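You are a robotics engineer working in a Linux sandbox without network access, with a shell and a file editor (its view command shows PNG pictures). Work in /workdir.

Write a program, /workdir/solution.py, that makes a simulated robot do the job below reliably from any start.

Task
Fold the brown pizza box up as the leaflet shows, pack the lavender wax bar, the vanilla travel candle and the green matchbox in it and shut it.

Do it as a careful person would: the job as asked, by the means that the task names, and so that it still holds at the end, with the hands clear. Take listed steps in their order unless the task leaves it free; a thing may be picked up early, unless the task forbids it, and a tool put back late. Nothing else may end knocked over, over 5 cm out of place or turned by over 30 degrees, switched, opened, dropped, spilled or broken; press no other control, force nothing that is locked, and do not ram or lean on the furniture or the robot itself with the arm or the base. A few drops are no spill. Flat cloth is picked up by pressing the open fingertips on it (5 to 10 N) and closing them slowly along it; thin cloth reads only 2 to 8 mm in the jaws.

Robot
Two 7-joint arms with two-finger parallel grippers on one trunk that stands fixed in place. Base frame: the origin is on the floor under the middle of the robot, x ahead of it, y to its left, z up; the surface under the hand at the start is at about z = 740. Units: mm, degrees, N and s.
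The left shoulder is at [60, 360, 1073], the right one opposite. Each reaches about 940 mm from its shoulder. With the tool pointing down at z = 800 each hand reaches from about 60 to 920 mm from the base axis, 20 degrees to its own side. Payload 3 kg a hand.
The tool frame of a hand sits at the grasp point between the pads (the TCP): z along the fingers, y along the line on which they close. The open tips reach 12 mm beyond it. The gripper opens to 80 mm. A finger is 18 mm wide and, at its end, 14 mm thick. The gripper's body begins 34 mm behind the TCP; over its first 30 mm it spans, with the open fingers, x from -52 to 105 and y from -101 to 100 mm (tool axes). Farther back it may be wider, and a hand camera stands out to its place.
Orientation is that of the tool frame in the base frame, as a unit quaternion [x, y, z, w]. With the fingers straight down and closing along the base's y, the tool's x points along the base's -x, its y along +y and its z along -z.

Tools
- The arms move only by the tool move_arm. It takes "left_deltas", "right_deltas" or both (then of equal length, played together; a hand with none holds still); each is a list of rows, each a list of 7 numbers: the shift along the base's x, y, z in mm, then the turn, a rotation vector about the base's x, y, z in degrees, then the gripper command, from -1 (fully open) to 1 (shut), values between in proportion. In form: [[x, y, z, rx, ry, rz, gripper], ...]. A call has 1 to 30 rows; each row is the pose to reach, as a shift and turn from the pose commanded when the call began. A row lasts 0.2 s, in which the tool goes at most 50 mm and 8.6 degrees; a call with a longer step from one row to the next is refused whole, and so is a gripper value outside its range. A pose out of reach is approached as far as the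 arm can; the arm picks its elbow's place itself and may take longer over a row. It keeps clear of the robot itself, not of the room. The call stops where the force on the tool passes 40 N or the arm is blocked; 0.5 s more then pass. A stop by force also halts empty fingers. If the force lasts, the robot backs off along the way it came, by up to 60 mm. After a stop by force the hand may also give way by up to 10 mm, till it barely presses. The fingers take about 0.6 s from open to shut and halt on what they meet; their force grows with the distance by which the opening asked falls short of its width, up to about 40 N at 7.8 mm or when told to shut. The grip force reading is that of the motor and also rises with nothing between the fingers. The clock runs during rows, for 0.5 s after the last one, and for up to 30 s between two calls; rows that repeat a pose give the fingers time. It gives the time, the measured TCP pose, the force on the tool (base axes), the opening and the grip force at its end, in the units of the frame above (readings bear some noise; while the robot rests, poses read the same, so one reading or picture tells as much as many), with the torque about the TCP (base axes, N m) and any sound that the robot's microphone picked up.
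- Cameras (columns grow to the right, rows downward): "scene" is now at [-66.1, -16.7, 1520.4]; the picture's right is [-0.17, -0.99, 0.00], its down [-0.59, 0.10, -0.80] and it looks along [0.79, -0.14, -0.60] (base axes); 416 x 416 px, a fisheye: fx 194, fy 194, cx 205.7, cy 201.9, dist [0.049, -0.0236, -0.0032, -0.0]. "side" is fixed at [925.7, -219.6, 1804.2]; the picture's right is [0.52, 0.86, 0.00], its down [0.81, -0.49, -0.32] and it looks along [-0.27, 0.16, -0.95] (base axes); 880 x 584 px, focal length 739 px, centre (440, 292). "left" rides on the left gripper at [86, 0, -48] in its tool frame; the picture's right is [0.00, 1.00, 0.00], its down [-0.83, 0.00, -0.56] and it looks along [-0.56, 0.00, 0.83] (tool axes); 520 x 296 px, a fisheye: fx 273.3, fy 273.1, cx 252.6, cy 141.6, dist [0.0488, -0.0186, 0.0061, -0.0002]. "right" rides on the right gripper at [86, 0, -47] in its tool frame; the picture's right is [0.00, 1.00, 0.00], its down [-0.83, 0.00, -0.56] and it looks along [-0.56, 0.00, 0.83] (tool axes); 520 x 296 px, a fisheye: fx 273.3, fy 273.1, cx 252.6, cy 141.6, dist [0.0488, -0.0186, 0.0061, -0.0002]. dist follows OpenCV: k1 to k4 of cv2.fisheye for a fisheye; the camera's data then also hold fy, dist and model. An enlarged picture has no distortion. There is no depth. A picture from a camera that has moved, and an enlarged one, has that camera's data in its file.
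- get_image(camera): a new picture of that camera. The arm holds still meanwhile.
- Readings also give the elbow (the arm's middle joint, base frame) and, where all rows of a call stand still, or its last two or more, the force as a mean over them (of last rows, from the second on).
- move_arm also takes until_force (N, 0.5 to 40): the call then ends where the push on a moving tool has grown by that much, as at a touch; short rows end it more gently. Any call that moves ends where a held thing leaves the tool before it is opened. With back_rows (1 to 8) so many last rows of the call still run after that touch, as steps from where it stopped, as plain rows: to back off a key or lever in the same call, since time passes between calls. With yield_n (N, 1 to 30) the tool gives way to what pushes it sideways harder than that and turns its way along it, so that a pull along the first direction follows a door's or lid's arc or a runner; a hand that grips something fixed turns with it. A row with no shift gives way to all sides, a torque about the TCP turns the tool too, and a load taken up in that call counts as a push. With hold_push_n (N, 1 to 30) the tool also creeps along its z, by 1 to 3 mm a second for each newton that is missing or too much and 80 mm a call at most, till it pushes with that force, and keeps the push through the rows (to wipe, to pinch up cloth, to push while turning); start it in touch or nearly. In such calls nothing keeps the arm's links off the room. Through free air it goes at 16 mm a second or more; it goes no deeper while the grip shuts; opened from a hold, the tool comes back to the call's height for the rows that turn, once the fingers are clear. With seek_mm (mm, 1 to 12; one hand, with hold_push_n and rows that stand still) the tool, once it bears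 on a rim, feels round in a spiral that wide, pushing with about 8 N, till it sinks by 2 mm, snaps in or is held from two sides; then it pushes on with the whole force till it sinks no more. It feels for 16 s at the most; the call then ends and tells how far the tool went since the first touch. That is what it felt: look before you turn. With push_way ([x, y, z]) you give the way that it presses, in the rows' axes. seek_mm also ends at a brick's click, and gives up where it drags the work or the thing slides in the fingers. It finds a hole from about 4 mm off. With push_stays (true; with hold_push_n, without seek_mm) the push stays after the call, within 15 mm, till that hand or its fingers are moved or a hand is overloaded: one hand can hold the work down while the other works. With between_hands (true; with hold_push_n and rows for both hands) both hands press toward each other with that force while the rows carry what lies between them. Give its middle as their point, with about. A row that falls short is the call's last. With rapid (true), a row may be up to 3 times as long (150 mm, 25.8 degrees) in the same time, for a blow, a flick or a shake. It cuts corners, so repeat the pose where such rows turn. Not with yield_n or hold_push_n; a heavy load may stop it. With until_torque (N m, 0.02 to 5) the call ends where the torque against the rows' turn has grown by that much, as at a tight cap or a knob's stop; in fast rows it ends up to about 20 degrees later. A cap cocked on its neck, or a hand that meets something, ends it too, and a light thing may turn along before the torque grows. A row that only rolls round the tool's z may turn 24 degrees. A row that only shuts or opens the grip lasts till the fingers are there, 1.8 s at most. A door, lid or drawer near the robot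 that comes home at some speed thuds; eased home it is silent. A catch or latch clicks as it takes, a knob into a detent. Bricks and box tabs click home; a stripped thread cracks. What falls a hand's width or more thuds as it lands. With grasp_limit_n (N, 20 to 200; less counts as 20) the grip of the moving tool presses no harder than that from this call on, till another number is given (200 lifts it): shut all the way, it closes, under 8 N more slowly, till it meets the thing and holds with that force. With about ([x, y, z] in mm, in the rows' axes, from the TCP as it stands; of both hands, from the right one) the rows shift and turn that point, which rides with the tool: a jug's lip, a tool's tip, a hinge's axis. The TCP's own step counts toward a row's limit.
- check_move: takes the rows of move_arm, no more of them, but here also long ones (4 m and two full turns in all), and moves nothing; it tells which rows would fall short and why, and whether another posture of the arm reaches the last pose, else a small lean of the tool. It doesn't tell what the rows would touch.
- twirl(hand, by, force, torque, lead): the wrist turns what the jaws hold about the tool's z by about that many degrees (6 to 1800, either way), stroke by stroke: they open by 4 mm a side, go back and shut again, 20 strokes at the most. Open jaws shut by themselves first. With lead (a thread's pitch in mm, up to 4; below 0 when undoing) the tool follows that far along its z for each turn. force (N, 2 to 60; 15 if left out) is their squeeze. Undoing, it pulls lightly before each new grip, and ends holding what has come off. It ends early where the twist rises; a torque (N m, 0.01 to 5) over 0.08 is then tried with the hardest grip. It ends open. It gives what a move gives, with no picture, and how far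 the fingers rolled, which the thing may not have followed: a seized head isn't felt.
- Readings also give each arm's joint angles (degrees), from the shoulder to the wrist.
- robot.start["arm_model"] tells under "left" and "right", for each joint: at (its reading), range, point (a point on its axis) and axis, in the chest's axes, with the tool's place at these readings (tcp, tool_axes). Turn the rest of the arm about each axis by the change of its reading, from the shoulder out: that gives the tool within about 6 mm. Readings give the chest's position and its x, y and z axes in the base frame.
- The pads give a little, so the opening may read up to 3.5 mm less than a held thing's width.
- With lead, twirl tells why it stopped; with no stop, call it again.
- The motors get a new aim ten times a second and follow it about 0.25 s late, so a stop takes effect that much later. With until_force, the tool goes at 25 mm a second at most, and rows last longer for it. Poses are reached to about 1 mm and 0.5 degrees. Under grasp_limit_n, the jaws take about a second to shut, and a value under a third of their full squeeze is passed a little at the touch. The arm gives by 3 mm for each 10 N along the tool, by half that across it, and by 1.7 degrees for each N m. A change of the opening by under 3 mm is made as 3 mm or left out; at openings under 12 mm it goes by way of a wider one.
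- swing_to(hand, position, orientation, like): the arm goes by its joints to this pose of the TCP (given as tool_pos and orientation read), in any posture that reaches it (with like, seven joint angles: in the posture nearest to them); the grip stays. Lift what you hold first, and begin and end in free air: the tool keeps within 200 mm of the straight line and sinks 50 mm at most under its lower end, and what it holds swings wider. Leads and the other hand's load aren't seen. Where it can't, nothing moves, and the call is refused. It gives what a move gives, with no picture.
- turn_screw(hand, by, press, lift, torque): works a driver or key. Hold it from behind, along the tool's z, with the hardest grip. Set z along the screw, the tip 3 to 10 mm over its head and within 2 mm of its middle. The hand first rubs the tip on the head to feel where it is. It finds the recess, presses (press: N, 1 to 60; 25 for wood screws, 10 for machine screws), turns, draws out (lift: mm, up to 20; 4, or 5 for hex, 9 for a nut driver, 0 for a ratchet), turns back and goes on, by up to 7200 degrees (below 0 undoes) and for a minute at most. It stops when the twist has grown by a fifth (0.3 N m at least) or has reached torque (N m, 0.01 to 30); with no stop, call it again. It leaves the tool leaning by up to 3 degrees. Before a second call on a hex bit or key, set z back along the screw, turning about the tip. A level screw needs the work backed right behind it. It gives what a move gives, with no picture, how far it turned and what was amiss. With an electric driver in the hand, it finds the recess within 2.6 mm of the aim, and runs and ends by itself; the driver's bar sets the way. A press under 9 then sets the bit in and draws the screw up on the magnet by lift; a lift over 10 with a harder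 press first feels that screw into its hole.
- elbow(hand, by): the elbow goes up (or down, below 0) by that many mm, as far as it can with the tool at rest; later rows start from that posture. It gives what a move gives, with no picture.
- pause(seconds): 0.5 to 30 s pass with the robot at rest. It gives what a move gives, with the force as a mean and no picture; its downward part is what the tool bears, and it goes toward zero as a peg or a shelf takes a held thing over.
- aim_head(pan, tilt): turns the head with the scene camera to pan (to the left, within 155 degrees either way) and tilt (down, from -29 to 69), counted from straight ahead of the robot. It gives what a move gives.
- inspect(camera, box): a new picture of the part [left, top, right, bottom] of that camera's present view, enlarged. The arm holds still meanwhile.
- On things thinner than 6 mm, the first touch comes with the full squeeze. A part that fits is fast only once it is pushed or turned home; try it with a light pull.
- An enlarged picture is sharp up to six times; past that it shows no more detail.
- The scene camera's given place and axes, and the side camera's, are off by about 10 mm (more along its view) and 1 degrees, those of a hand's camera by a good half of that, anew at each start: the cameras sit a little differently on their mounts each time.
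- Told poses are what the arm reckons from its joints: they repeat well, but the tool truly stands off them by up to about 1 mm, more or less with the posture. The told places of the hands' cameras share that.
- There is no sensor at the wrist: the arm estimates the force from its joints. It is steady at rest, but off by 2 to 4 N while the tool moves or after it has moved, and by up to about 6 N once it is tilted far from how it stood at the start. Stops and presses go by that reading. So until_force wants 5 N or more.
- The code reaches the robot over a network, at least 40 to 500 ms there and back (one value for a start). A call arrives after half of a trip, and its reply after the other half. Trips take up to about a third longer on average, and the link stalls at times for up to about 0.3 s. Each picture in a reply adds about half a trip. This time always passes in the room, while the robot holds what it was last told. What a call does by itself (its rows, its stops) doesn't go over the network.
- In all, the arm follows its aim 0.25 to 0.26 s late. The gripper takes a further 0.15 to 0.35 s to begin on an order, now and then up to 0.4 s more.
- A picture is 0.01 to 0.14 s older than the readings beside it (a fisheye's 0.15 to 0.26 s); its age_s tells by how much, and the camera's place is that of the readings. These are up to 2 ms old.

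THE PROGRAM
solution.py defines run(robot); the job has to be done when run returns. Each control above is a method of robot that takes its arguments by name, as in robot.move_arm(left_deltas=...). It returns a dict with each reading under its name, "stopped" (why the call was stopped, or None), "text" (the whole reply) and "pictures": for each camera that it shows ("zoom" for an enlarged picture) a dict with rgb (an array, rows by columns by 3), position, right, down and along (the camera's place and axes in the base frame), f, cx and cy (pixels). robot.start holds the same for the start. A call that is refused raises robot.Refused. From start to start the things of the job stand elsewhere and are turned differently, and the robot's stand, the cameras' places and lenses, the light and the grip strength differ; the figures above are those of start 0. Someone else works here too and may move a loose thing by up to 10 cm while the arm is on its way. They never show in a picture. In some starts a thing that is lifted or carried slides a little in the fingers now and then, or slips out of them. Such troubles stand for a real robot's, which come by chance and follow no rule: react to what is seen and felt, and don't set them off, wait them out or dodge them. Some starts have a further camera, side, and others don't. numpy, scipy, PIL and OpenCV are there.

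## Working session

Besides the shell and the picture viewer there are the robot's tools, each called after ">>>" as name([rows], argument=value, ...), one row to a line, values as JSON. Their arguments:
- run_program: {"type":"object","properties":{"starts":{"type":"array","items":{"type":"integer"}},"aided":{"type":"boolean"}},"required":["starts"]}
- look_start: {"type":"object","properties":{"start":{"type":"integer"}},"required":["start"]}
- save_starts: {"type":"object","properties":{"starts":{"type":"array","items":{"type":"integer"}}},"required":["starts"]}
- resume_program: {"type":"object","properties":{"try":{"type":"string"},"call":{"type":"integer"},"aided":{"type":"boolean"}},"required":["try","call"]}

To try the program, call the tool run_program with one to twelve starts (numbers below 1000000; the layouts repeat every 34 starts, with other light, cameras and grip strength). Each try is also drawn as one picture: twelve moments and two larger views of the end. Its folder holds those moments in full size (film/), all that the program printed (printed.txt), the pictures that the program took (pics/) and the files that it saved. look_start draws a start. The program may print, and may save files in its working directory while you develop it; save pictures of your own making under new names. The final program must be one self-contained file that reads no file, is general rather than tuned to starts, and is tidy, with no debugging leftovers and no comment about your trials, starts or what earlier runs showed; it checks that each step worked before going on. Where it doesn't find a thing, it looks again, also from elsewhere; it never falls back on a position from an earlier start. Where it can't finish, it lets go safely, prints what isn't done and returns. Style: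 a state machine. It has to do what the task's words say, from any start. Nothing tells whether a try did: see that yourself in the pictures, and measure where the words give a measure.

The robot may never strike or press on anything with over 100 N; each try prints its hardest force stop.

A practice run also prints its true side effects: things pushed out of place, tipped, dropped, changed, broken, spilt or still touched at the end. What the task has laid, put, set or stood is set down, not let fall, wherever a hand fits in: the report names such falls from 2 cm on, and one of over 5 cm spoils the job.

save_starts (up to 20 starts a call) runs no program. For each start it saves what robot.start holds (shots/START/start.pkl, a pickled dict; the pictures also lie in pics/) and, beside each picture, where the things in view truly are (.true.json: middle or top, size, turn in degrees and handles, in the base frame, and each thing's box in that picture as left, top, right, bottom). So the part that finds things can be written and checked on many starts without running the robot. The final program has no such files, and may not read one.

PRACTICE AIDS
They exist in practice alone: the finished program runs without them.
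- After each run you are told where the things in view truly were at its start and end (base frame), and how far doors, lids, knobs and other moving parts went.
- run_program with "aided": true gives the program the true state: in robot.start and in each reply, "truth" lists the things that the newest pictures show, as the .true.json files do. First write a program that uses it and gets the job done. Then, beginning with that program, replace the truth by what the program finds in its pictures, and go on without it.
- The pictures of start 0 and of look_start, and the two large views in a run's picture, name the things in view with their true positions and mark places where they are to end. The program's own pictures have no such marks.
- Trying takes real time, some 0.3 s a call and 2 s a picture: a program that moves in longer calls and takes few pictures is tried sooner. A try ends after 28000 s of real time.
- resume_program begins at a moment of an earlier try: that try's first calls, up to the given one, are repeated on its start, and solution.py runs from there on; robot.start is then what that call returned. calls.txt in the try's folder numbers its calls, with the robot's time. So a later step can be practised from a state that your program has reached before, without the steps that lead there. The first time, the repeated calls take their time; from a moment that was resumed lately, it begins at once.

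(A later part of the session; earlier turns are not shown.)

```bash
cd /workdir; cat src/a_base.py
```

```text
"""Folds the flat pizza box up as its leaflet shows, packs three goods in it and shuts it.

The job is a state machine. Each state compares what the cameras last showed with its goal and
either passes on to the next state or makes one more attempt, clears the hands and looks again.

Box frame: the origin is on the table under the middle of the box's floor, u points away from the
robot, v toward the lid and z up. Lengths are in mm, angles in degrees and forces in N.
"""
import contextlib
import enum
from collections import Counter, namedtuple

import cv2
import numpy as np
from scipy.spatial.transform import Rotation

LEFT, RIGHT = HANDS = ('left', 'right')
NEAR, FAR = -1, 1
OPEN, SHUT = -1.0, 1.0
X, Y, Z = np.eye(3)

TABLE = 740.0    # height of the table top
CARD = 3.0       # thickness of the card
CREASE = 1.4     # height of the flat blank's creases over the table
GIVE = 0.42      # how far a hand gives way for each newton
TIP = 12 * Z     # the middle of the fingertips, in the tool frame
FINGER = (9, 14)  # half of a finger's width, and its thickness


class Snag(Exception):
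    """An attempt was cut short; the hands have to be cleared before the next one."""


class Slipped(Snag):
    """What lay between the fingers has left them."""


class GiveUp(Exception):
    """The job cannot be finished."""


# ---------------------------------------------------------------------------- geometry

def vec(*values):
    return np.array(values, float)


def unit(vectors):
    return vectors / np.maximum(np.linalg.norm(vectors, axis=-1, keepdims=True), 1e-9)


def dots(a, b):
    return (a * b).sum(-1)


def sin(angle):
    return np.sin(np.radians(angle))


def cos(angle):
    return np.cos(np.radians(angle))


def heading(azimuth):
    return vec(cos(azimuth), sin(azimuth), 0)


def spoke(angle):
    """The direction in the box's v-z plane that lies `angle` above +v."""
    return vec(0, cos(angle), sin(angle))


def turn(axis, angle):
    return cv2.Rodrigues(np.asarray(axis) * np.radians(angle))[0]


def between(start, end, count):
    """`count` even steps after `start`, the last of them at `end`."""
    return np.linspace(start, end, count + 1)[1:]


def stance(camera, lean=0, toward=None):
    """Fingers down, the hand's camera toward one azimuth and its body leaning toward another."""
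    toward = camera if toward is None else toward
    return turn(heading(toward + 90), lean) @ turn(Z, camera - 180) @ np.diag([-1.0, 1.0, -1.0])


def lowest_point(axes):
    """The lowest point of the shut fingertips, in the tool frame."""
    return TIP - X * FINGER[0] * np.sign(axes[2, 0]) * (abs(axes[2, 0]) > 0.02)


def gap(width):
    """The gripper command for an opening."""
    return 1 - np.clip(width, 0, 80) / 40


class Pose(namedtuple('Pose', 'at axes grip')):
    """A TCP place, the tool's axes and a gripper command (None keeps the present one)."""

    def shifted(self, by):
        return self._replace(at=self.at + by)

    def gripping(self, grip):
        return self._replace(grip=grip)


# ---------------------------------------------------------------------------- the blank

Panel = namedtuple('Panel', 'parent crease out outline')


def side_panels(side):
    """The side wall, its two ears and the lid's wing on the near or the far side."""
    name, out = ('near', 180) if side == NEAR else ('far', 0)

    def mirrored(*points):
        return [(side * u, v) for u, v in points]

    return {
        f'{name} side': Panel('floor', (side * 81.5, 0), out, mirrored(
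            (81.5, -83.3), (129.6, -83.3), (129.6, 83.3), (81.5, 83.3))),
        f'{name} back ear': Panel(f'{name} side', (side * 106, 83.3), 90, mirrored(
            (84.5, 83.3), (127.5, 83.3), (127.5, 119), (118, 138.5), (84.5, 138.5))),
        f'{name} front ear': Panel(f'{name} side', (side * 106, -83.3), 270, mirrored(
            (84.5, -83.3), (127.5, -83.3), (127.5, -123), (118, -142), (84.5, -142))),
        f'{name} wing': Panel('lid', (side * 77, 216), out, mirrored(
            (77, 141.5), (85, 143), (93, 149), (101, 158), (116.5, 185), (116.5, 276), (77, 291))),
    }


def strip(half, start, end, half_at_end=None):
    half_at_end = half if half_at_end is None else half_at_end
    return [(-half, start), (half, start), (half_at_end, end), (-half_at_end, end)]


# Every panel of the flat blank, after its parent: a point on its crease, the azimuth in which it
# lies from there, and its outline.
PANELS = {
    'floor': Panel(None, None, None, strip(81.5, -86.5, 86.5)),
    'front wall': Panel('floor', (0, -86.5), 270, strip(82.5, -86.5, -134.6)),
    'wall top': Panel('front wall', (0, -134.6), 270, strip(80.5, -134.6, -141.4)),
    'inner wall': Panel('wall top', (0, -141.4), 270, strip(78.5, -141.4, -186.6, 76)),
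    'back wall': Panel('floor', (0, 86.5), 90, strip(81.5, 86.5, 134.7)),
    'lid': Panel('back wall', (0, 134.7), 90, strip(77, 134.7, 297.6)),
    'flap': Panel('lid', (0, 297.6), 90, strip(72, 297.6, 338, 60.5)),
    **side_panels(NEAR),
    **side_panels(FAR),
}


def named(side, part):
    return f"{'near' if side == NEAR else 'far'} {part}"


class Box:
    """Where the box lies and how far each panel is folded up from its parent."""

    def __init__(self, x=0.0, y=0.0, yaw=0.0, angles=None):
        self.x, self.y, self.yaw = x, y, yaw
        self.angles = dict(angles or {name: 0.0 for name in PANELS if name != 'floor'})
        self.axes = turn(Z, yaw)
        self.origin = vec(x, y, TABLE)

    def __getitem__(self, panel):
        return self.angles[panel]

    def folded(self, angles):
        return Box(self.x, self.y, self.yaw, {**self.angles, **angles})

    def to_base(self, place):
        return self.origin + np.asarray(place, float) @ self.axes.T

    def to_box(self, place):
        return (np.asarray(place, float) - self.origin) @ self.axes

    def pose(self, place, axes, grip=SHUT, point=TIP):
        """The pose that puts a point of the tool at a place, with place and axes in the box frame."""
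        axes = self.axes @ axes
        return Pose(self.to_base(place) - axes @ point, axes, grip)

    def mounts(self):
        """For each panel, the turn and shift that take its flat outline to the base frame."""
        mounts = {'floor': (self.axes, self.origin + CREASE * Z)}
        for name, angle in self.angles.items():
            panel = PANELS[name]
            axes, origin = mounts[panel.parent]
            fold, crease = turn(heading(panel.out - 90), angle), vec(*panel.crease, 0)
            mounts[name] = axes @ fold, origin + axes @ (crease - fold @ crease)
        return mounts

    def locate(self, panel, u, v, z=0):
        """Where a point of the flat blank is now, in the box frame."""
        axes, origin = self.mounts()[panel]
        return self.to_box(origin + axes @ vec(u, v, z))


Good = namedtuple('Good', 'name length width height hue spot camera')

# The goods in packing order, each with its hue (from green to purple), its place in the box and
# the way the hand faces there.
GOODS = (Good('lavender wax bar', 100, 44, 18, 1, (30, 10), 270),
         Good('vanilla travel candle', 54, 54, 21, 0, (-35, -21), 180),
         Good('green matchbox', 56, 37, 17, -1, (-34, 39), 270))


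# ---------------------------------------------------------------------------- the arms

class Arms:
    """Moves the hands along poses in the base frame and keeps the newest readings."""

    def __init__(self, robot):
        self.robot = robot
        self.reading = robot.start
        self.clicks = 0
        self.aims = {hand: Pose(*self.place(hand), gap(self.opening(hand))) for hand in HANDS}

    def place(self, hand):
        return (vec(*self.reading[f'{hand}_tool_pos']),
                Rotation.from_quat(self.reading[f'{hand}_orientation']).as_matrix())

    def point(self, hand, point=TIP):
        at, axes = self.place(hand)
        return at + axes @ point

    def force(self, hand):
        return vec(*self.reading[f'{hand}_contact_force'])

    def opening(self, hand):
        return self.reading[f'{hand}_opening']

    def call(self, control, **arguments):
        """Runs a control that gives readings, and raises Snag if it was stopped or fell short."""
        try:
            self.reading = getattr(self.robot, control)(**arguments)
        except self.robot.Refused as refusal:
            raise Snag(str(refusal)) from refusal
        self.clicks += (self.reading.get('heard') or '').count('click')
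        if self.reading['stopped'] or (control == 'move_arm' and 'out of reach' in self.reading['text']):
            self.aims = {hand: Pose(*self.place(hand), self.aims[hand].grip) for hand in HANDS}
            why = (self.reading['stopped'] or 'out of reach').split(' (the readings')[0].split(';')[0]
            raise Slipped(why) if 'left the tool' in why else Snag(why)

    def play(self, rows, **options):
        """Plays one pose a row for each hand in `rows`; the shorter list waits at its end."""
        count = max(map(len, rows.values()))
        for first in range(0, count, 30):
            for hand, poses in rows.items():
                start = self.aims[hand]
                part = [poses[min(i, len(poses) - 1)] for i in range(first, min(first + 30, count))]
                options[f'{hand}_deltas'] = [
                    [*map(float, pose.at - start.at),
                     *map(float, np.degrees(Rotation.from_matrix(pose.axes @ start.axes.T).as_rotvec())),
                     float(pose.grip)] for pose in part]
                self.aims[hand] = part[-1]
            self.call('move_arm', **options)

    def line(self, hand, poses, step, swing):
        """Rows that lead straight from pose to pose, by at most `step` mm and `swing` degrees."""
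        start, rows = self.aims[hand], []
        for pose in poses:
            grip = start.grip if pose.grip is None else pose.grip
            shift = pose.at - start.at
            twist = Rotation.from_matrix(pose.axes @ start.axes.T).as_rotvec()
            count = max(np.linalg.norm(shift) / step, np.degrees(np.linalg.norm(twist)) / swing, 1)
            rows += [Pose(start.at + shift * t, Rotation.from_rotvec(twist * t).as_matrix() @ start.axes, grip)
                     for t in between(0, 1, int(np.ceil(count)))]
            start = rows[-1]
        return rows

    def go(self, step=40, swing=8, **options):
        """Leads each hand given as a keyword through a pose or a list of poses; other keywords go to move_arm."""
        paths = {hand: options.pop(hand) for hand in HANDS if hand in options}
        self.play({hand: self.line(hand, [path] if isinstance(path, Pose) else path, step, swing)
                   for hand, path in paths.items()}, **options)

    def move(self, hand, *poses, **options):
        self.go(**{hand: list(poses)}, **options)

    def shift(self, hand, by, **options):
        self.move(hand, self.aims[hand].shifted(by), **options)

    def grip(self, hand, grip, **options):
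        self.move(hand, self.aims[hand].gripping(grip), **options)

    def settle(self):
        """With both hands free, takes over the measured place of one that isn't where it is thought to be."""
        for hand, aim in self.aims.items():
            if np.linalg.norm(self.place(hand)[0] - aim.at) > 2.5:
                self.aims[hand] = Pose(*self.place(hand), aim.grip)

    def wait(self, seconds):
        self.call('pause', seconds=seconds)

    def raise_elbow(self, hand):
        """An elbow swings outward near the other arm; this brings it back over the table."""
        self.call('elbow', hand=hand, by=300)

    def spread_right_elbow(self):
        """Lowers the right elbow outward, which turns that forearm away from the left wrist."""
        before = self.reading['right_elbow'][1]
        if before > -310:
            self.call('elbow', hand=RIGHT, by=-30)
            if self.reading['right_elbow'][1] > before:
                self.raise_elbow(RIGHT)


class Holder:
    """The right hand's shut fingers pressing the blank on the table against the left hand's push."""

    PRESS = 22

    def __init__(self, arms, box, v, lean):
        self.arms = arms
        axes = stance(270, lean)

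        def at(z):
            return box.pose((0, v, z), axes, point=lowest_point(axes))

        arms.move(RIGHT, at(130))
        arms.spread_right_elbow()
        arms.move(RIGHT, at(70), at(CARD + 3))
        arms.move(RIGHT, at(CARD - 12 * GIVE), step=2)
        for _ in range(2):
            arms.play({RIGHT: self.rows(vec(0, 0, 0), 2)})

    def rows(self, push, count):
        """Rows that keep up the press and balance a push felt by the other hand."""
        change = (self.arms.force(RIGHT) - vec(-push[0], -push[1], self.PRESS)) * GIVE * 0.8
        return [self.arms.aims[RIGHT].shifted(change * t) for t in between(0, 1, count)]


class Lever:
    """An outer face of one hand's shut fingers, working on the free edge of a level panel.

    Places are (outward, up) from the panel's crease and tell where the face's lower edge is.
    """

    def __init__(self, arms, box, hand, axes, crease, out, width, holder=None):
        self.arms, self.hand, self.width, self.holder = arms, hand, width, holder
        self.axes = box.axes @ axes
        self.out = box.axes @ heading(out)
        self.crease = box.to_base((*crease, CREASE))
        self.point = lowest_point(axes)
        inward = -self.out @ self.axes[:, :2]
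        face = np.argmax(np.abs(inward))
        self.point[face] = FINGER[face] * np.sign(inward[face])

    def pose(self, place, offset=0):
        at = self.crease + self.out * place[0] + Z * place[1] + offset
        return Pose(at - self.axes @ self.point, self.axes, SHUT)

    def place(self):
        at = self.arms.point(self.hand, self.point) - self.crease
        return vec(at @ self.out, at[2])

    def push(self):
        return self.arms.force(self.hand) @ self.out

    def corner(self, angle, reach=None):
        """A point on the panel's outer face, by default at its free edge."""
        reach = self.width if reach is None else reach
        return reach * vec(cos(angle), sin(angle)) + CARD / 2 * vec(sin(angle), -cos(angle))

    def force_for(self, push):
        """A force with the given outward part. It points at the holder, so that nothing spins, as
        nearly as the friction on the card's edge allows."""
        if not self.holder:
            return push * self.out
        apart = (self.arms.point(self.hand, self.point) - self.arms.point(RIGHT)) * vec(1, 1, 0)
        aside = apart - self.out * (apart @ self.out)
        slant = min(np.linalg.norm(aside) / max(apart @ self.out, 1), 0.7)
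        return push * self.out + np.clip(push * slant, -5.5, 5.5) * unit(aside)

    def stroke(self, poses, push):
        rows = {RIGHT: self.holder.rows(self.force_for(push), len(poses))} if self.holder else {}
        self.arms.play({**rows, self.hand: poses})

    def feel_table(self):
        """Touches the flat panel from above; gives the table's place under it as this arm reckons."""
        inside = self.width - 20
        self.arms.move(self.hand, self.pose((inside, 60)), self.pose((inside, 6)))
        self.arms.move(self.hand, self.pose((inside, -1)), step=1)
        level = self.place()[1] - CARD
        self.arms.move(self.hand, self.pose((inside, 6)), self.pose((self.width + 7, 6)), step=8)
        return level

    def pry(self, start, top, level, push):
        """Presses on the panel's edge with the fingertips at `level`, takes it up by friction from
        `start` to `top` degrees and lets it back."""
        home = vec(self.corner(start)[0] + 2, level)
        offset = vec(0, 0, 0)

        def lack(wanted):
            return (self.arms.force(self.hand) - self.force_for(wanted)) * GIVE * 0.8 * vec(1, 1, 0)

        def along(angle, extra):
            return self.pose(home + self.corner(angle) - self.corner(start), offset + extra)

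        self.arms.move(self.hand, self.pose(home + vec(4, 0)), step=3)
        for tries in range(12):
            felt = self.push()
            if felt > push - max(1, tries / 3):
                break
            wanted = min(push, felt + 7) if felt >= 2.5 else 0
            change = lack(wanted) if wanted else -3 * self.out
            change[2] = np.clip(0.7 * (level + 0.5 - self.place()[1]), -1, 1)
            self.stroke([along(start, change / 2), along(start, change)], wanted or 2)
            offset += change
        else:
            raise Snag('the edge was not felt')
        stops = np.linspace(start, top, int((top - start) / 16) + 2)
        for last, angle in zip(stops, stops[1:]):
            change = np.clip(lack(push), -2, 2)
            self.stroke([along(last + (angle - last) * t, change * t) for t in between(0, 1, 4)], push)
            offset += change
        here, clear = along(top, 0), self.pose(home + vec(10, 8))
        self.stroke([here.shifted((clear.at - here.at) * t) for t in between(0, 1, 8)], 0)

    def bend(self, start, top, overlap, seconds):
        """Pushes a raised panel from `start` over to `top` degrees and holds it there.

        The card springs back to about 0.6 of that angle.
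        """
        def contact(angle):
            if angle < 90:
                return self.corner(angle) - vec(0, overlap)
            return self.corner(angle, self.width - overlap)

        def load(angle):
            moment = min(8 * max(angle - start, 0), 230 + 0.4 * angle)
            return moment / (self.width - overlap) * vec(sin(angle), -cos(angle))

        outside = contact(start) + vec(6, 0)
        self.arms.move(self.hand, self.pose((outside[0] + 2, 70)))
        self.arms.move(self.hand, self.pose(outside), step=10)
        error = vec(0, 0)
        stops = np.linspace(start, top, int((top - start) / 20) + 2)
        for last, angle in zip(stops, stops[1:]):
            self.stroke([self.pose(contact(a) - GIVE * load(a) + error) for a in between(last, angle, 4)],
                        load(angle)[0])
            error += 0.7 * (contact(angle) - self.place())
        self.arms.wait(seconds)
        rest, extra = 0.6 * (top - 15) - 10, error - GIVE * load(top)
        self.stroke([self.pose(contact(a) + extra * (a - rest) / (top - rest))
                     for a in between(top, rest, 9)], 0)
```

```bash
cd /workdir; cat src/b_sight.py
```

```text
# ---------------------------------------------------------------------------- seeing

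CAMERA_SPREAD = {'scene': (10, 1), LEFT: (5, 0.6), RIGHT: (5, 0.6)}  # how far each may be off, in place and turn
MIDDLE = (620, 20)  # of the stretch of table that both hands reach


class View:
    """A picture and its camera. `errors` tells for each camera how far it sits off its told pose,
    as a shift and a turn."""

    def __init__(self, camera, picture, errors):
        self.camera, self.picture, self.errors = camera, picture, errors
        self.axes = np.column_stack([picture[key] for key in ('right', 'down', 'along')])
        self.mount = self.axes if camera in HANDS else np.eye(3)
        self.colour = np.log(cv2.GaussianBlur(picture['rgb'].astype(np.float32), (0, 0), 0.7) + 8)
        self.brown = self.colour[..., 0] - self.colour[..., 2]
        self.light = self.colour.mean(2)

    def eye(self):
        return vec(*self.picture['position']) + self.mount @ self.errors[self.camera][:3]

    def project(self, points):
        picture = self.picture
        ray = (points - self.eye()) @ (turn(self.mount @ self.errors[self.camera][3:], 1) @ self.axes)
        if picture.get('model') == 'fisheye':
            aside = np.maximum(np.hypot(ray[..., 0], ray[..., 1]), 1e-9)
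            angle = np.arctan2(aside, ray[..., 2])
            scale = angle * np.polyval([*picture['dist'][::-1], 1], angle ** 2) / aside
        else:
            scale = 1 / np.maximum(ray[..., 2], 1)
        focus = picture['f'], picture.get('fy', picture['f'])
        return ray[..., :2] * scale[..., None] * focus + (picture['cx'], picture['cy'])

    def shows(self, pixels, margin=3):
        return ((pixels > margin) & (pixels < vec(*self.brown.shape[::-1]) - 1 - margin)).all(-1)

    @staticmethod
    def read(image, pixels):
        """The image at a two-dimensional array of pixels."""
        return cv2.remap(image, pixels.astype(np.float32), None, cv2.INTER_LINEAR, borderMode=cv2.BORDER_REPLICATE)


class Outline:
    """Points spread along the edges of all the panels."""

    def __init__(self, spacing=6):
        owners, frames = [], []
        self.bounds = np.zeros((len(PANELS), 3, 7))
        for owner, panel in enumerate(PANELS.values()):
            corners = np.array([vec(*corner, 0) for corner in panel.outline])
            for k, (a, b) in enumerate(zip(corners, np.roll(corners, -1, 0))):
                out = unit(np.cross(b - a, Z))
                out *= np.sign(out @ (a - corners.mean(0)))
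                self.bounds[owner, :, k] = out[0], out[1], -out @ a
                count = int(np.linalg.norm(b - a) / spacing)
                for t in (np.arange(count) + 0.5) / max(count, 1):
                    owners.append(owner)
                    frames.append((a + (b - a) * t, unit(b - a), out, Z))
        self.owner, self.frames = np.array(owners), np.array(frames)
        u, v = np.abs(self.frames[:, 0, 0]), self.frames[:, 0, 1]
        self.frames[(v < -186) & (u > 26) & (u < 63), 0, 1] -= 3  # the inner wall's tabs

    def placed(self, box):
        """Each point's place, the way along its edge, the way out of its panel and the panel's normal."""
        axes, origins = map(np.array, zip(*box.mounts().values()))
        frames = self.frames @ axes[self.owner].transpose(0, 2, 1)
        frames[:, 0] += origins[self.owner]
        return frames.transpose(1, 0, 2), axes, origins

    def first_hits(self, axes, origins, eye, targets):
        """The panel that each ray from the eye through a target meets first, and how far behind the target."""
        start = (eye - origins)[:, None] @ axes
        way = (targets - eye) @ axes
        reach = -start[..., 2] / np.where(way[..., 2] == 0, 1e-9, way[..., 2])
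        hits = start + reach[..., None] * way
        hits[..., 2] = 1
        reach[((hits @ self.bounds).max(2) > 0) | (reach < 0)] = np.inf
        return reach.argmin(0), (reach.min(0) - 1) * np.linalg.norm(targets - eye, axis=1)


OUTLINE = Outline()


class Edges:
    """The outline's points at which a view should show an edge: a rim against the background, or a
    step from card to card."""

    def __init__(self, view, placed):
        (points, along, out, normals), axes, origins = placed
        self.view, eye = view, view.eye()
        across = np.cross(unit(points - eye), along)
        length, across = np.linalg.norm(across, axis=1), unit(across)
        across *= np.sign(dots(across, out))[:, None]
        panels, behind = OUTLINE.first_hits(axes, origins, eye, np.vstack([points - 2 * across, points + 5 * across]))
        count = len(points)
        rim = np.isinf(behind[count:])
        thickness = across * (rim * CARD / 2 * np.abs(dots(across, normals)))[:, None]
        pixels = view.project(np.stack([points + thickness, points + thickness + along, points + thickness + across]))
        self.index = np.flatnonzero((panels[:count] == OUTLINE.owner) & np.isfinite(behind[:count])
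                                    & (behind[count:] > 9) & (length > 0.4) & view.shows(pixels[0]))
        pixels = pixels[:, self.index]
        self.points, self.across = points[self.index], across[self.index]
        self.thickness, self.pixels = thickness[self.index], pixels[0]
        self.rim = rim[self.index]
        self.weight = length[self.index] * np.where(self.rim, 1, 0.5)
        self.normals = unit(pixels[1] - pixels[0])[:, ::-1] * (1, -1)
        self.normals *= np.sign(dots(self.normals, pixels[2] - pixels[0]))[:, None]

    def contrast(self, shifts, half):
        """How clear an edge is at each shift along the normals; 1 is the least that counts as one."""
        if not len(self.index):
            return np.zeros((0, len(shifts)))

        def step(image):
            inner, outer = (self.view.read(image, self.pixels[:, None] + self.normals[:, None] * (shifts + by)[:, None])
                            for by in (-half, half))
            return inner - outer

        return np.where(self.rim[:, None], step(self.view.brown) / 0.14, np.abs(step(self.view.light)) / 0.09)

    def support(self):
        """For each point, from -1 to 1, whether the picture has an edge there."""
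        return sum(np.clip(self.contrast(vec(0), half)[:, 0] - 1, -1, 1) for half in (2, 4.5)) / 2

    def match(self, reach):
        """The pixels of the edges found within `reach` along the normals, and how much each counts."""
        shifts = np.arange(-reach, reach + 1.0)
        contrast = self.contrast(shifts, 1.5)
        peaks = (contrast[:, 1:-1] >= contrast[:, :-2]) & (contrast[:, 1:-1] >= contrast[:, 2:])
        merit = peaks * np.minimum(contrast[:, 1:-1], 3) / (1 + (shifts[1:-1] / reach) ** 2)
        rows, best = np.arange(len(merit)), merit.argmax(1) + 1
        before, peak, after = (contrast[rows, best + by] for by in (-1, 0, 1))
        shift = shifts[best] + np.clip((after - before) / np.maximum(2 * (2 * peak - before - after), 1e-6), -1, 1)
        return self.pixels + self.normals * shift[:, None], self.weight * np.clip(merit[rows, best - 1] - 0.5, 0, 1)


def edges_in(views, box):
    placed = OUTLINE.placed(box)
    return [Edges(view, placed) for view in views]


def evidence(views, box):
    return sum(edges.weight @ edges.support() for edges in edges_in(views, box))


def agreement(views, box):
    """The share of the box's edges that the views show where they should be, and the panels whose edges they miss."""
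    seen, count = np.zeros((2, len(PANELS)))
    for edges in edges_in(views, box):
        np.add.at(seen, OUTLINE.owner[edges.index], edges.weight * (edges.support() > 0))
        np.add.at(count, OUTLINE.owner[edges.index], edges.weight)
    return seen.sum() / max(count.sum(), 100), [name for name, s, c in zip(PANELS, seen, count) if c > 12 and s < 0.4 * c]


def refine(views, box, reaches, slack, cameras=()):
    """Fits the box to the edges near where it should show them, by robust least squares.

    `slack` tells how many degrees each panel may be off; the errors of `cameras` are fitted too.
    """
    panels, errors = list(slack), views[0].errors
    values = vec(box.x, box.y, box.yaw, *(box[panel] for panel in panels), *(e for c in cameras for e in errors[c]))
    usual = np.concatenate([values[:3 + len(panels)], np.zeros(6 * len(cameras))])
    spread = vec(50, 50, 20, *slack.values(), *(s for c in cameras for s in np.repeat(CAMERA_SPREAD[c], 3)))

    def taken(values):
        errors.update(zip(cameras, values[3 + len(panels):].reshape(-1, 6)))
        return Box(*values[:3], {**box.angles, **dict(zip(panels, values[3:]))})

    for reach in reaches:
        sets = edges_in(views, taken(values))
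        found, weights = zip(*(edges.match(reach) for edges in sets))

        def misses(values):
            points = OUTLINE.placed(taken(values))[0][0]
            return np.concatenate([dots(edges.view.project(points[edges.index] + edges.thickness) - pixels, edges.normals)
                                   for edges, pixels in zip(sets, found)])

        miss = misses(values)
        slopes = np.column_stack([(misses(values + 0.1 * way) - miss) / 0.1 for way in np.eye(len(values))])
        change = np.zeros(len(values))
        for _ in range(4):
            weight = 0.3 * np.concatenate(weights) / (1 + ((miss + slopes @ change) / (reach / 4)) ** 2)
            change = np.linalg.solve(slopes.T * weight @ slopes + np.diag(spread ** -2),
                                     (usual - values) / spread ** 2 - slopes.T @ (weight * miss))
        values = values + change
    return taken(values)


def search(views, box, reach, swing):
    """Tries the box, folded as it is, at all places within `reach` and all turns within `swing`."""
    steps = np.arange(-reach, reach + 1, 12.0)
    shifts = np.stack(np.meshgrid(steps, steps, [0.0]), -1).reshape(-1, 1, 3)
    best = -np.inf, box
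    for yaw in box.yaw + np.arange(-swing, swing + 1, 5):
        score = np.zeros(len(shifts))
        for edges in edges_in(views, Box(box.x, box.y, yaw, box.angles)):
            points, across = edges.points[edges.rim][::4], edges.across[edges.rim][::4]
            if len(points):
                inner, outer = (edges.view.project(points + by * across + shifts) for by in (-14, 14))
                step = edges.view.read(edges.view.brown, inner) - edges.view.read(edges.view.brown, outer)
                score += (np.clip(step - 0.1, -0.1, 0.6) * edges.view.shows(inner) * edges.view.shows(outer)).sum(1)
        if score.max() > best[0]:
            best = score.max(), Box(*(box.origin + shifts[score.argmax(), 0])[:2], yaw, box.angles)
    return best[1]


def scan(views, box, panels):
    """Tries panels at all angles, parents first, and keeps what the views bear out best."""
    def best(panel, trials):
        return max([box, *map(box.folded, trials)],
                   key=lambda trial: evidence(views, trial) - min(0.4 * abs(trial[panel] - box[panel]), 6))

    for panel in [name for name in box.angles if name in panels and name != 'inner wall']:
        tied = ('wall top', 'inner wall') if panel == 'wall top' else (panel,)
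        step = 2 if panel in ('back wall', 'lid') else 4
        box = best(panel, [dict.fromkeys(tied, angle) for angle in np.arange(0, 109, step)])
        if panel == 'lid':  # the two creases can trade their angles while the lid's end stays where it is
            box = best(panel, [{'back wall': box['back wall'] + by, 'lid': box['lid'] - 1.3 * by}
                               for by in np.arange(-24, 25, 3)])
    return box


def track(views, box, expected):
    """The box as the views show it, given how it was and the angles that were worked toward."""
    slack = {name: 6 if name in expected else 3 for name in box.angles}

    def guesses():
        starts = [box.folded(expected), box] if expected else [box]
        yield from starts
        yield from (search(views, start, 132, 30) for start in starts)

    fits = []
    for guess in guesses():
        fit = refine(views, scan(views, refine(views, guess, (12, 8, 5), {}), expected), (6, 4, 3), slack)
        share, astray = agreement(views, fit)
        if astray and share > 0.55:
            fit = refine(views, scan(views, fit, astray), (6, 4, 3), slack)
            share, astray = agreement(views, fit)
        fits.append(fit)
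        if share > 0.88 and not astray:
            break
    return max(fits, key=lambda fit: evidence(views, fit))


def find_table_edge(views, box):
    """The x at which the brownish floor gives way to the blue table top in the hands' views."""
    xs, profile = np.arange(box.x - 350, box.x - 60), 0
    for view in (view for view in views if view.camera in HANDS):
        ys = view.eye()[1] + view.axes[1, 2] * np.arange(-50, 600, 4)
        pixels = view.project(np.stack(np.broadcast_arrays(xs[:, None], ys, TABLE), -1))
        brown, shown = view.read(view.brown, pixels), view.shows(pixels)
        profile += (np.clip(brown[:-4] - brown[4:], 0, 0.2) * shown[:-4] * shown[4:] * (brown[4:] < 0)).sum(1)
    return xs[np.argmax(np.convolve(profile, [1, 2, 1], 'same'))] + 2


Find = namedtuple('Find', 'place azimuth clarity')


def silhouette(good):
    """Points on a good's outline where its own colour shows, and the outward way at each."""
    if good.length == good.width:
        out = np.array([heading(azimuth) for azimuth in range(0, 360, 18)])
        return out * good.width / 2, out
    half = vec(good.length, good.width, 0) / 2
    marks = [(half * (end, t, 0), end * X) for end in (-1, 1) for t in (-0.7, -0.25, 0.25, 0.7)]
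    marks += [(half * (t, side, 0), side * Y) for side in (-1, 1) for t in (-0.85, -0.6, 0.6, 0.85)]
    return map(np.array, zip(*marks))


def stands_out(good, inner, outer):
    """How clearly a step between two log colours leads from that good to its background."""
    def purple(colour):
        return (colour[..., 0] + colour[..., 2]) / 2 - colour[..., 1]

    step = inner - outer
    if good.hue:
        return np.minimum(good.hue * purple(step), good.hue * purple(inner)) / 0.12
    return np.maximum((step[..., 0] - step[..., 2]) / 0.2, step.mean(-1) / 0.4) * (purple(outer) < 0.1)


def find_good(view, good, middle, reach, foot=TABLE):
    """The place within `reach` (along x and y) of `middle` at which a view shows a good best."""
    points, out = silhouette(good)
    is_round = good.length == good.width
    spans, azimuths = np.broadcast_to(reach, 2), [0] if is_round else range(0, 180, 20)
    place = vec(*middle[:2], foot)
    for step in (8, 3, 1, 0.5):
        xs, ys = (np.arange(-span, span + step / 2, step) for span in spans)
        places = place + np.stack(np.meshgrid(xs, ys, [0.0]), -1).reshape(-1, 1, 3)
        marks = []
        for azimuth in azimuths:
            way = out @ turn(Z, azimuth).T
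            inner, outer = (places + points @ turn(Z, azimuth).T + by * (2.5 + step / 2) * way for by in (-1, 1))
            outer[..., 2] += good.height * (dots(view.eye() - outer, way) < 0)
            inner, outer = view.project(inner + good.height * Z), view.project(outer)
            steps = stands_out(good, view.read(view.colour, inner), view.read(view.colour, outer))
            marks.append(np.tanh(np.maximum(steps, 0)) * view.shows(outer))
        turned, shifted = np.unravel_index(np.mean(marks, 2).argmax(), (len(azimuths), len(places)))
        place, azimuth = places[shifted, 0], azimuths[turned]
        spans, azimuths = (step, step), [0] if is_round else azimuth + step * np.arange(-2, 2.1, 0.5)
    return Find(place, azimuth, np.sort(marks[turned][shifted])[:len(points) // 2].mean())


class Sight:
    """Takes the pictures, and keeps what is known about the cameras and the table."""

    def __init__(self, robot, arms):
        self.robot = robot
        self.errors = {camera: np.zeros(6) for camera in CAMERA_SPREAD}
        self.calibrated = False
        self.table_edge = None
        self.expected, self.goal = {}, None
        self.views, self.first_sighting = [], None
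        arms.call('aim_head', pan=8, tilt=48)
        arms.wait(0.5)
        self.overview = self.take('scene')

    def take(self, camera):
        return View(camera, self.robot.get_image(camera=camera)['pictures'][camera], self.errors)

    def zoom(self, points):
        """An enlarged view from the head that takes in these points."""
        pixels = self.overview.project(np.array(points, float))
        middle, half = (pixels.min(0) + pixels.max(0)) / 2, np.ptp(pixels, axis=0).max() / 2
        frame = np.clip([middle - half, middle + half], 0, self.overview.brown.shape[::-1]).astype(int)
        return View('scene', self.robot.inspect(camera='scene', box=frame.ravel().tolist())['pictures']['zoom'], self.errors)

    def zoom_on(self, box):
        return self.zoom(box.to_base([(u, v, z) for u in (-150, 150) for v in (-210, 360) for z in (0, 60)]))

    def hand_views(self):
        return [self.take(hand) for hand in HANDS]

    def expect(self, angles):
        """Notes the angles that the next attempt works toward."""
        self.expected.update(angles)

    def expect_move(self, goal):
        self.goal = goal

    def find_box(self, box):
        """The box as it is now, given how it was; None if it isn't seen."""
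        if self.calibrated:
            guess = (self.goal or box).folded(box.angles)
            self.views = [self.zoom_on(guess), *self.hand_views()]
            found = track(self.views, guess, self.expected)
        else:
            self.views = [self.zoom([(x, y, TABLE) for x in (400, 900) for y in (-400, 520)]), *self.hand_views()]
            self.errors.update({camera: np.zeros(6) for camera in self.errors})
            found = search(self.views, Box(*MIDDLE), 264, 50)
            found = refine(self.views, found, (24, 16, 10, 6, 4, 3), {}, list(self.errors))
        if agreement(self.views, found)[0] < 0.68:
            return None
        self.expected, self.goal = {}, None
        if not self.first_sighting:
            self.first_sighting = self.views, found
            self.table_edge = find_table_edge(*self.first_sighting)
        return found

    def calibrate(self, views, box):
        """Fits the cameras' errors to views of the flat blank from many sides."""
        views = [self.zoom_on(box), *views]
        found = refine(views, box, (16, 10, 6, 4, 3, 3), {}, list(self.errors))
        if agreement(views, found)[0] < 0.72:
            raise Snag('the views of the flat box do not agree')
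        self.calibrated = True
        self.table_edge = find_table_edge(*self.first_sighting)
        return found

    @staticmethod
    def clearest(finds):
        best = max(finds, key=lambda find: find.clarity)
        return best if best.clarity > 0.52 else None

    def find_packed(self, good, box):
        """Where the newest views show a good lying in the box, if they do."""
        return self.clearest(find_good(view, good, box.origin, 60, TABLE + CARD) for view in self.views)

    def find_on_table(self, good, box):
        middle, reach = vec(self.table_edge + 200, box.y - 290), vec(200, 400)
        corners = [(*middle + reach * (x, y), TABLE) for x in (-1, 1) for y in (-1, 1)]
        return self.clearest(find_good(view, good, middle, reach) for view in (self.zoom(corners), self.take(RIGHT)))

    def find_below(self, good, place):
        """Where the right hand's camera shows a good that should lie at about this place."""
        return self.clearest([find_good(self.take(RIGHT), good, place, 110, place[2])])
```

```bash
cd /workdir; sed -n 1,330p src/c_job.py
```

```text
# ---------------------------------------------------------------------------- the job

class LidPoses:
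    """Poses of the hands on the lid while it is being shut; `rise` is its slope above level."""

    def __init__(self, box):
        self.box = box

    @staticmethod
    def crease(wall):
        return vec(0, 86.5, CREASE) + 48.2 * spoke(wall)

    def behind(self, wall, lid, clearance=0):
        """The left fingers on the lid's outer face, near its end."""
        slope = wall + lid
        place = self.crease(wall) + 164.4 * spoke(slope) + 1.5 * spoke(slope - 90) - 16 * spoke(max(slope, 45))
        return self.box.pose(place + 25 * X + clearance, stance(90, 45), point=TIP - FINGER[0] * X)

    def on_flap(self, rise, flap, clearance=0):
        """The right fingers on the flap's outer face."""
        slope = 180 - rise
        place = self.crease(89) + 162.9 * spoke(slope) + 20 * spoke(slope + flap) + 1.5 * spoke(slope + flap - 90)
        return self.box.pose(place - 25 * X + clearance, stance(270, np.interp(rise, (10, 36), (35, 22))),
                             point=TIP - FINGER[0] * X)

    def astride(self, rise, clearance=0):
        """The open left hand, with one finger behind the back wall and the other on the lid."""
        lean = rise + 8.5
        return self.box.pose(vec(30, 88.5, 38) + 40 * spoke(180 - lean) + clearance, stance(180, lean, 90), OPEN)


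class State(enum.Enum):
    """The states in their order; the value says what is not done while a state lasts."""
    SURVEY = 'finding the flat box'
    PLACE = 'bringing the flat box to the table\'s edge'
    CALIBRATE = 'lining the cameras up'
    RAISE_SIDES = 'raising the sides'
    BEND_SIDES = 'standing the sides up'
    EARS = 'folding the ears in'
    RAISE_FRONT = 'raising the front wall'
    LOCK_FRONT = 'locking the inner wall'
    SHIFT = 'bringing the lid within reach'
    WINGS = 'folding the lid\'s wings up'
    FLAP = 'folding the lid\'s flap up'
    BACK_WALL = 'folding the back wall up'
    PACK = 'packing the goods'
    SHUT_LID = 'shutting the lid'
    DONE = 'nothing'


class Job:
    """One method for each state: it returns True once its goal is seen to be met, and otherwise
    makes one attempt at the first thing that is missing."""

    def __init__(self, robot):
        self.arms = Arms(robot)
        self.sight = Sight(robot, self.arms)
        self.box = None
        self.attempts = Counter()
        self.room_to_open = 30

    def step(self, state):
        """Runs a state once and gives the state that follows."""
        self.room_to_open = {State.LOCK_FRONT: 45, State.PACK: 10}.get(state, 30)
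        try:
            if getattr(self, state.name.lower())():
                return list(State)[list(State).index(state) + 1]
        except Snag as snag:
            print(f'{state.value}: {snag}')
        self.look()
        return state

    def look(self):
        """Clears the hands and finds the box anew, from other places if need be."""
        for aside in (vec(0, 0, 0), vec(-60, 110, 30), vec(-60, -110, 30)):
            self.clear_hands(aside)
            found = self.sight.find_box(self.box)
            if found:
                self.box = found
                return
        raise GiveUp('could not find the box')

    def attempt(self, what, limit=5):
        """Counts an attempt, and tells how many came before it."""
        self.attempts[what] += 1
        if self.attempts[what] > limit:
            raise GiveUp(f'could not {what}')
        return self.attempts[what] - 1

    # ------------------------------------------------------------------------ common moves

    def outlook(self, hand):
        """Where a hand waits, with its camera on the box."""
        x, y = (self.box.x, self.box.y) if self.box else MIDDLE
        if hand == LEFT:
            return Pose(vec(x, y + 250, TABLE + 280), stance(90), OPEN)
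        return Pose(vec(x, y - 190, TABLE + 280), stance(270), OPEN)

    def clear_hands(self, aside=0):
        """Lets go, backs both hands off and takes them to their outlooks."""
        arms = self.arms
        for _ in range(5):
            try:
                busy = [hand for hand in HANDS if arms.aims[hand].at[2] < TABLE + 220 or arms.opening(hand) < 75]
                holding = {hand: arms.aims[hand].gripping(gap(arms.opening(hand) + self.room_to_open))
                           for hand in busy if arms.opening(hand) > 1.2 and arms.aims[hand].grip > gap(arms.opening(hand) - 1)}
                if holding:
                    arms.go(**holding)
                if arms.reading['right_elbow'][1] < -420:
                    arms.raise_elbow(RIGHT)
                if busy:
                    arms.go(**{hand: self.way_out(arms.aims[hand]) for hand in busy})
                for hand in busy:
                    arms.raise_elbow(hand)
                arms.go(grasp_limit_n=200, **{hand: [self.outlook(hand).shifted(aside)] * 3 for hand in HANDS})
                return arms.settle()
            except Snag as snag:
                print(f'clearing the hands: {snag}')
        raise GiveUp('could not clear the hands')

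    @staticmethod
    def way_out(aim):
        """Poses that back a hand off along its fingers, gently at first, and then lift it."""
        poses = [aim.shifted(-back * aim.axes[:, 2]) for back in (3, 6, 10, 20, 40)]
        return poses + [poses[-1].shifted(max(TABLE + 230 - poses[-1].at[2], 0) * Z)]

    def pinch_side(self, hand, side, v, lean, height=26, splay=0):
        """Takes a standing side wall by its faces and holds it `splay` degrees outward."""
        axes = turn(Y, side * splay) @ stance(90 if hand == LEFT else 270, lean)
        u = side * (81.5 + height * np.tan(np.radians(splay)))
        self.arms.move(hand, self.box.pose((u + side * 6, v, 130), axes, gap(40)),
                       self.box.pose((u + side * 6, v, 70), axes, gap(40)),
                       self.box.pose((u, v, height), axes, gap(40)))
        self.arms.grip(hand, SHUT)
        if not 1.2 < self.arms.opening(hand) < 8:
            raise Snag('the side wall is not in the fingers')

    def release_side(self, hand):
        self.arms.grip(hand, gap(32))
        self.arms.shift(hand, 60 * Z)

    def drag_blank(self, slack=1):
        """Tells whether the blank lies square at the table's edge, and otherwise drags it there."""
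        box, arms = self.box, self.arms
        goal = Box(self.sight.table_edge + 85, 135)
        miss = goal.origin - box.origin
        if abs(miss[0]) < 10 * slack and abs(miss[1]) < 15 * slack and abs(box.yaw) < 2.5 * slack:
            return True
        self.attempt('drag the flat box into place', 9)

        def poses(t, z):
            there = Box(*(box.origin + miss * t)[:2], box.yaw * (1 - t))
            return {hand: there.pose((0, v, z), axes, point=lowest_point(axes))
                    for hand, v, axes in ((LEFT, 210, stance(90, 10)), (RIGHT, -112, stance(270, 15)))}

        def go(steps, **options):
            arms.go(**{hand: [step[hand] for step in steps] for hand in HANDS}, **options)

        pressed = CARD - 4 * GIVE
        go([poses(0, 60), poses(0, CARD + 4)])
        go([poses(0, pressed)], step=1.5)
        count = int((np.linalg.norm(miss) + 2 * abs(box.yaw)) / 4) + 1
        self.sight.expect_move(goal)
        go([poses(t, pressed) for t in between(0, 1.08, count)])
        return False

    def slide_tray(self, behind_edge, y, slack=1):
        """Tells whether the tray stands square at a place, and otherwise slides it there."""
        box, goal = self.box, Box(self.sight.table_edge + behind_edge, y)
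        miss = goal.origin - box.origin
        if abs(miss[0]) < 6 * slack and abs(miss[1]) < 10 * slack and abs(box.yaw) < 3 + slack:
            return True
        self.attempt('slide the tray along', 12)
        self.pinch_side(LEFT, NEAR, 20, 10)
        self.sight.expect_move(goal)
        self.arms.move(LEFT, goal.pose((-81.5, 20, 27), stance(90, 10)), step=15, swing=2)
        self.release_side(LEFT)
        return False

    def left_lever(self, panel, along, axes, holder_at, holder_lean):
        """Presses the blank down with the right hand and brings the left over a side, wing or flap."""
        box, (_, crease, out, outline) = self.box, PANELS[panel]
        width = max(vec(*corner, 0) @ heading(out) for corner in outline) - vec(*crease, 0) @ heading(out)
        crease = (along, crease[1]) if out == 90 else (crease[0], along)
        over = vec(*crease, 100) + (width + 10) * heading(out)
        self.arms.move(LEFT, box.pose((over[0], max(over[1] + 40, holder_at + 200), 110), axes))
        self.arms.raise_elbow(LEFT)
        holder = Holder(self.arms, box, holder_at, holder_lean)
        self.arms.move(LEFT, box.pose(over + 40 * Y, axes))
        return Lever(self.arms, box, LEFT, axes, crease, out, width, holder)

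    def leave_lever(self):
        arms = self.arms
        arms.shift(LEFT, 60 * Z)
        arms.shift(LEFT, vec(0, 120, 40))
        arms.shift(RIGHT, 10 * Z, step=3)

    def raise_panel(self, panel, lever, push):
        """Pries a flat panel up far enough for the fingers to get behind it."""
        edge = lever.crease + lever.out * lever.width
        if self.sight.table_edge - edge[0] > 7:
            lever.arms.move(LEFT, lever.pose((lever.width + 7, 50)), lever.pose((lever.width + 7, -2)))
            lever.pry(0, 57, -10, push - 5)
            return
        level = lever.feel_table()
        if self.box[panel] < 5:
            lever.pry(0, 31, level, push)
        lever.pry(8, 57, level + 1.2, push - 5)

    # ------------------------------------------------------------------------ the states

    def survey(self):
        return self.box is not None

    def place(self):
        """Drags the blank square to the table's edge, with its near side overhanging."""
        return self.drag_blank()

    def calibrate(self):
        """Looks at the flat blank with the hands turned, which shows how each camera sits."""
        if self.sight.calibrated:
            return True
        self.attempt('line the cameras up', 3)
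        views = self.sight.hand_views()
        for turned, back in ((180, -90), (0, 90)):
            self.arms.go(**{hand: [Pose(self.outlook(hand).at + back * X, stance(turned), OPEN)] * 3
                            for hand in HANDS})
            views += self.sight.hand_views()
            self.arms.go(**{hand: [self.outlook(hand)] * 3 for hand in HANDS})
        self.box = self.sight.calibrate(views, self.box)
        return True

    def raise_sides(self):
        for side, v, lean in ((NEAR, 44, 23), (FAR, 28, 15)):
            panel = named(side, 'side')
            if self.box[panel] < 17:
                if not self.drag_blank(2.5):
                    return False
                self.attempt(f'raise the {panel}')
                self.sight.expect({panel: 26})
                self.raise_panel(panel, self.left_lever(panel, v, stance(90, lean), -v, 24), 13)
                self.leave_lever()
                return False
        return True

    def bend_sides(self):
        for side, top in ((FAR, 140), (NEAR, 130)):
            panel = named(side, 'side')
            if self.box[panel] < 66:
                if not self.drag_blank(3.5):
                    return False
                self.attempt(f'stand the {panel} up')
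                self.sight.expect({panel: 0.59 * top})
                self.left_lever(panel, -30, stance(90, 15), -168, 15).bend(self.box[panel], top, 10, 10)
                self.leave_lever()
                return False
        return True

    def ears(self):
        for end, part in ((1, 'back ear'), (-1, 'front ear')):
            for side in (NEAR, FAR):
                panel = named(side, part)
                if self.box[panel] < 74:
                    if self.slide_tray(85, 135, 7):
                        self.fold_ear(panel, side, end)
                    return False
        return True

    def fold_ear(self, panel, side, end):
        """One hand holds the side wall; the other sweeps the ear round, well past square."""
        box, arms = self.box, self.arms
        sweeper, holder, top = (LEFT, RIGHT, 156) if end > 0 else (RIGHT, LEFT, 150)
        self.attempt(f'fold the {panel} in')
        self.sight.expect({panel: 0.58 * top})
        axes = stance(180 - 90 * end, 10)

        def behind(angle, clearance=0, z=30):
            along, outward = vec(-side * sin(angle), end * cos(angle), 0), vec(side * cos(angle), end * sin(angle), 0)
            depth = np.abs(outward @ axes[:, :2]) @ FINGER + CARD / 2 + clearance
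            return box.pose(vec(side * 86, end * 84.3, z) + 37 * along + depth * outward, axes)

        start = max(box[panel] - 15, 0)
        arms.move(sweeper, box.pose((side * 100, end * 170, 130), axes))
        self.pinch_side(holder, side, -end * 50, 15, splay=0 if arms.clicks else 7)
        arms.move(sweeper, behind(start, 14, 90), behind(start, 14))
        arms.move(sweeper, *map(behind, np.linspace(start, top, 16)))
        arms.wait(6)
        arms.move(sweeper, *map(behind, between(top, 70, 7)), behind(70, 0, 90))
        self.release_side(holder)

    def raise_front(self):
        if self.box.locate('inner wall', 0, -186.6)[2] > 14:
            return True
        if not self.slide_tray(85, 135, 7):
            return False
        self.attempt('raise the front wall')
        self.sight.expect({'front wall': 10, 'wall top': 2, 'inner wall': 1})
        self.pinch_side(LEFT, NEAR, 61, 25, height=33)
        lever = Lever(self.arms, self.box, RIGHT, stance(180), (-45, -86.5), 270, 103.1)
        lever.pry(0, 42, lever.feel_table(), 9)
        return False

    def lock_front(self):
        """Rolls the front wall up and the inner wall over the ears, and clicks its tabs home."""
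        box, arms = self.box, self.arms
        locked = {'front wall': 89, 'wall top': 89, 'inner wall': 90}
        if arms.clicks and box['front wall'] > 80:  # unless its tabs hold, the wall springs half way back
            self.box = box.folded(locked)
            return True
        if not self.slide_tray(85, 135, 7):
            return False
        self.attempt('lock the inner wall', 4)
        self.sight.expect({**locked, 'near side': 89, 'far side': 89, 'near front ear': 90, 'far front ear': 90})
        arms.clicks = 0

        def jaws(middle, z, width):
            return box.pose((0, middle, z), stance(180), gap(width))

        def leading(out, up):
            """The jaws wide open, with the leading finger's outer face at a place from the crease."""
            return jaws(-86.5 - out - 13 - 25, up + CREASE, 50)

        def on_inner_wall(angle, reach, crease):
            return (-crease - reach * sin(angle) + 1.5 * cos(angle), 48 + reach * cos(angle) + 1.5 * sin(angle))

        def insist(*poses, **options):
            """The rolled wall slips between the jaws as it folds; that is no reason to stop."""
            for _ in range(3):
```

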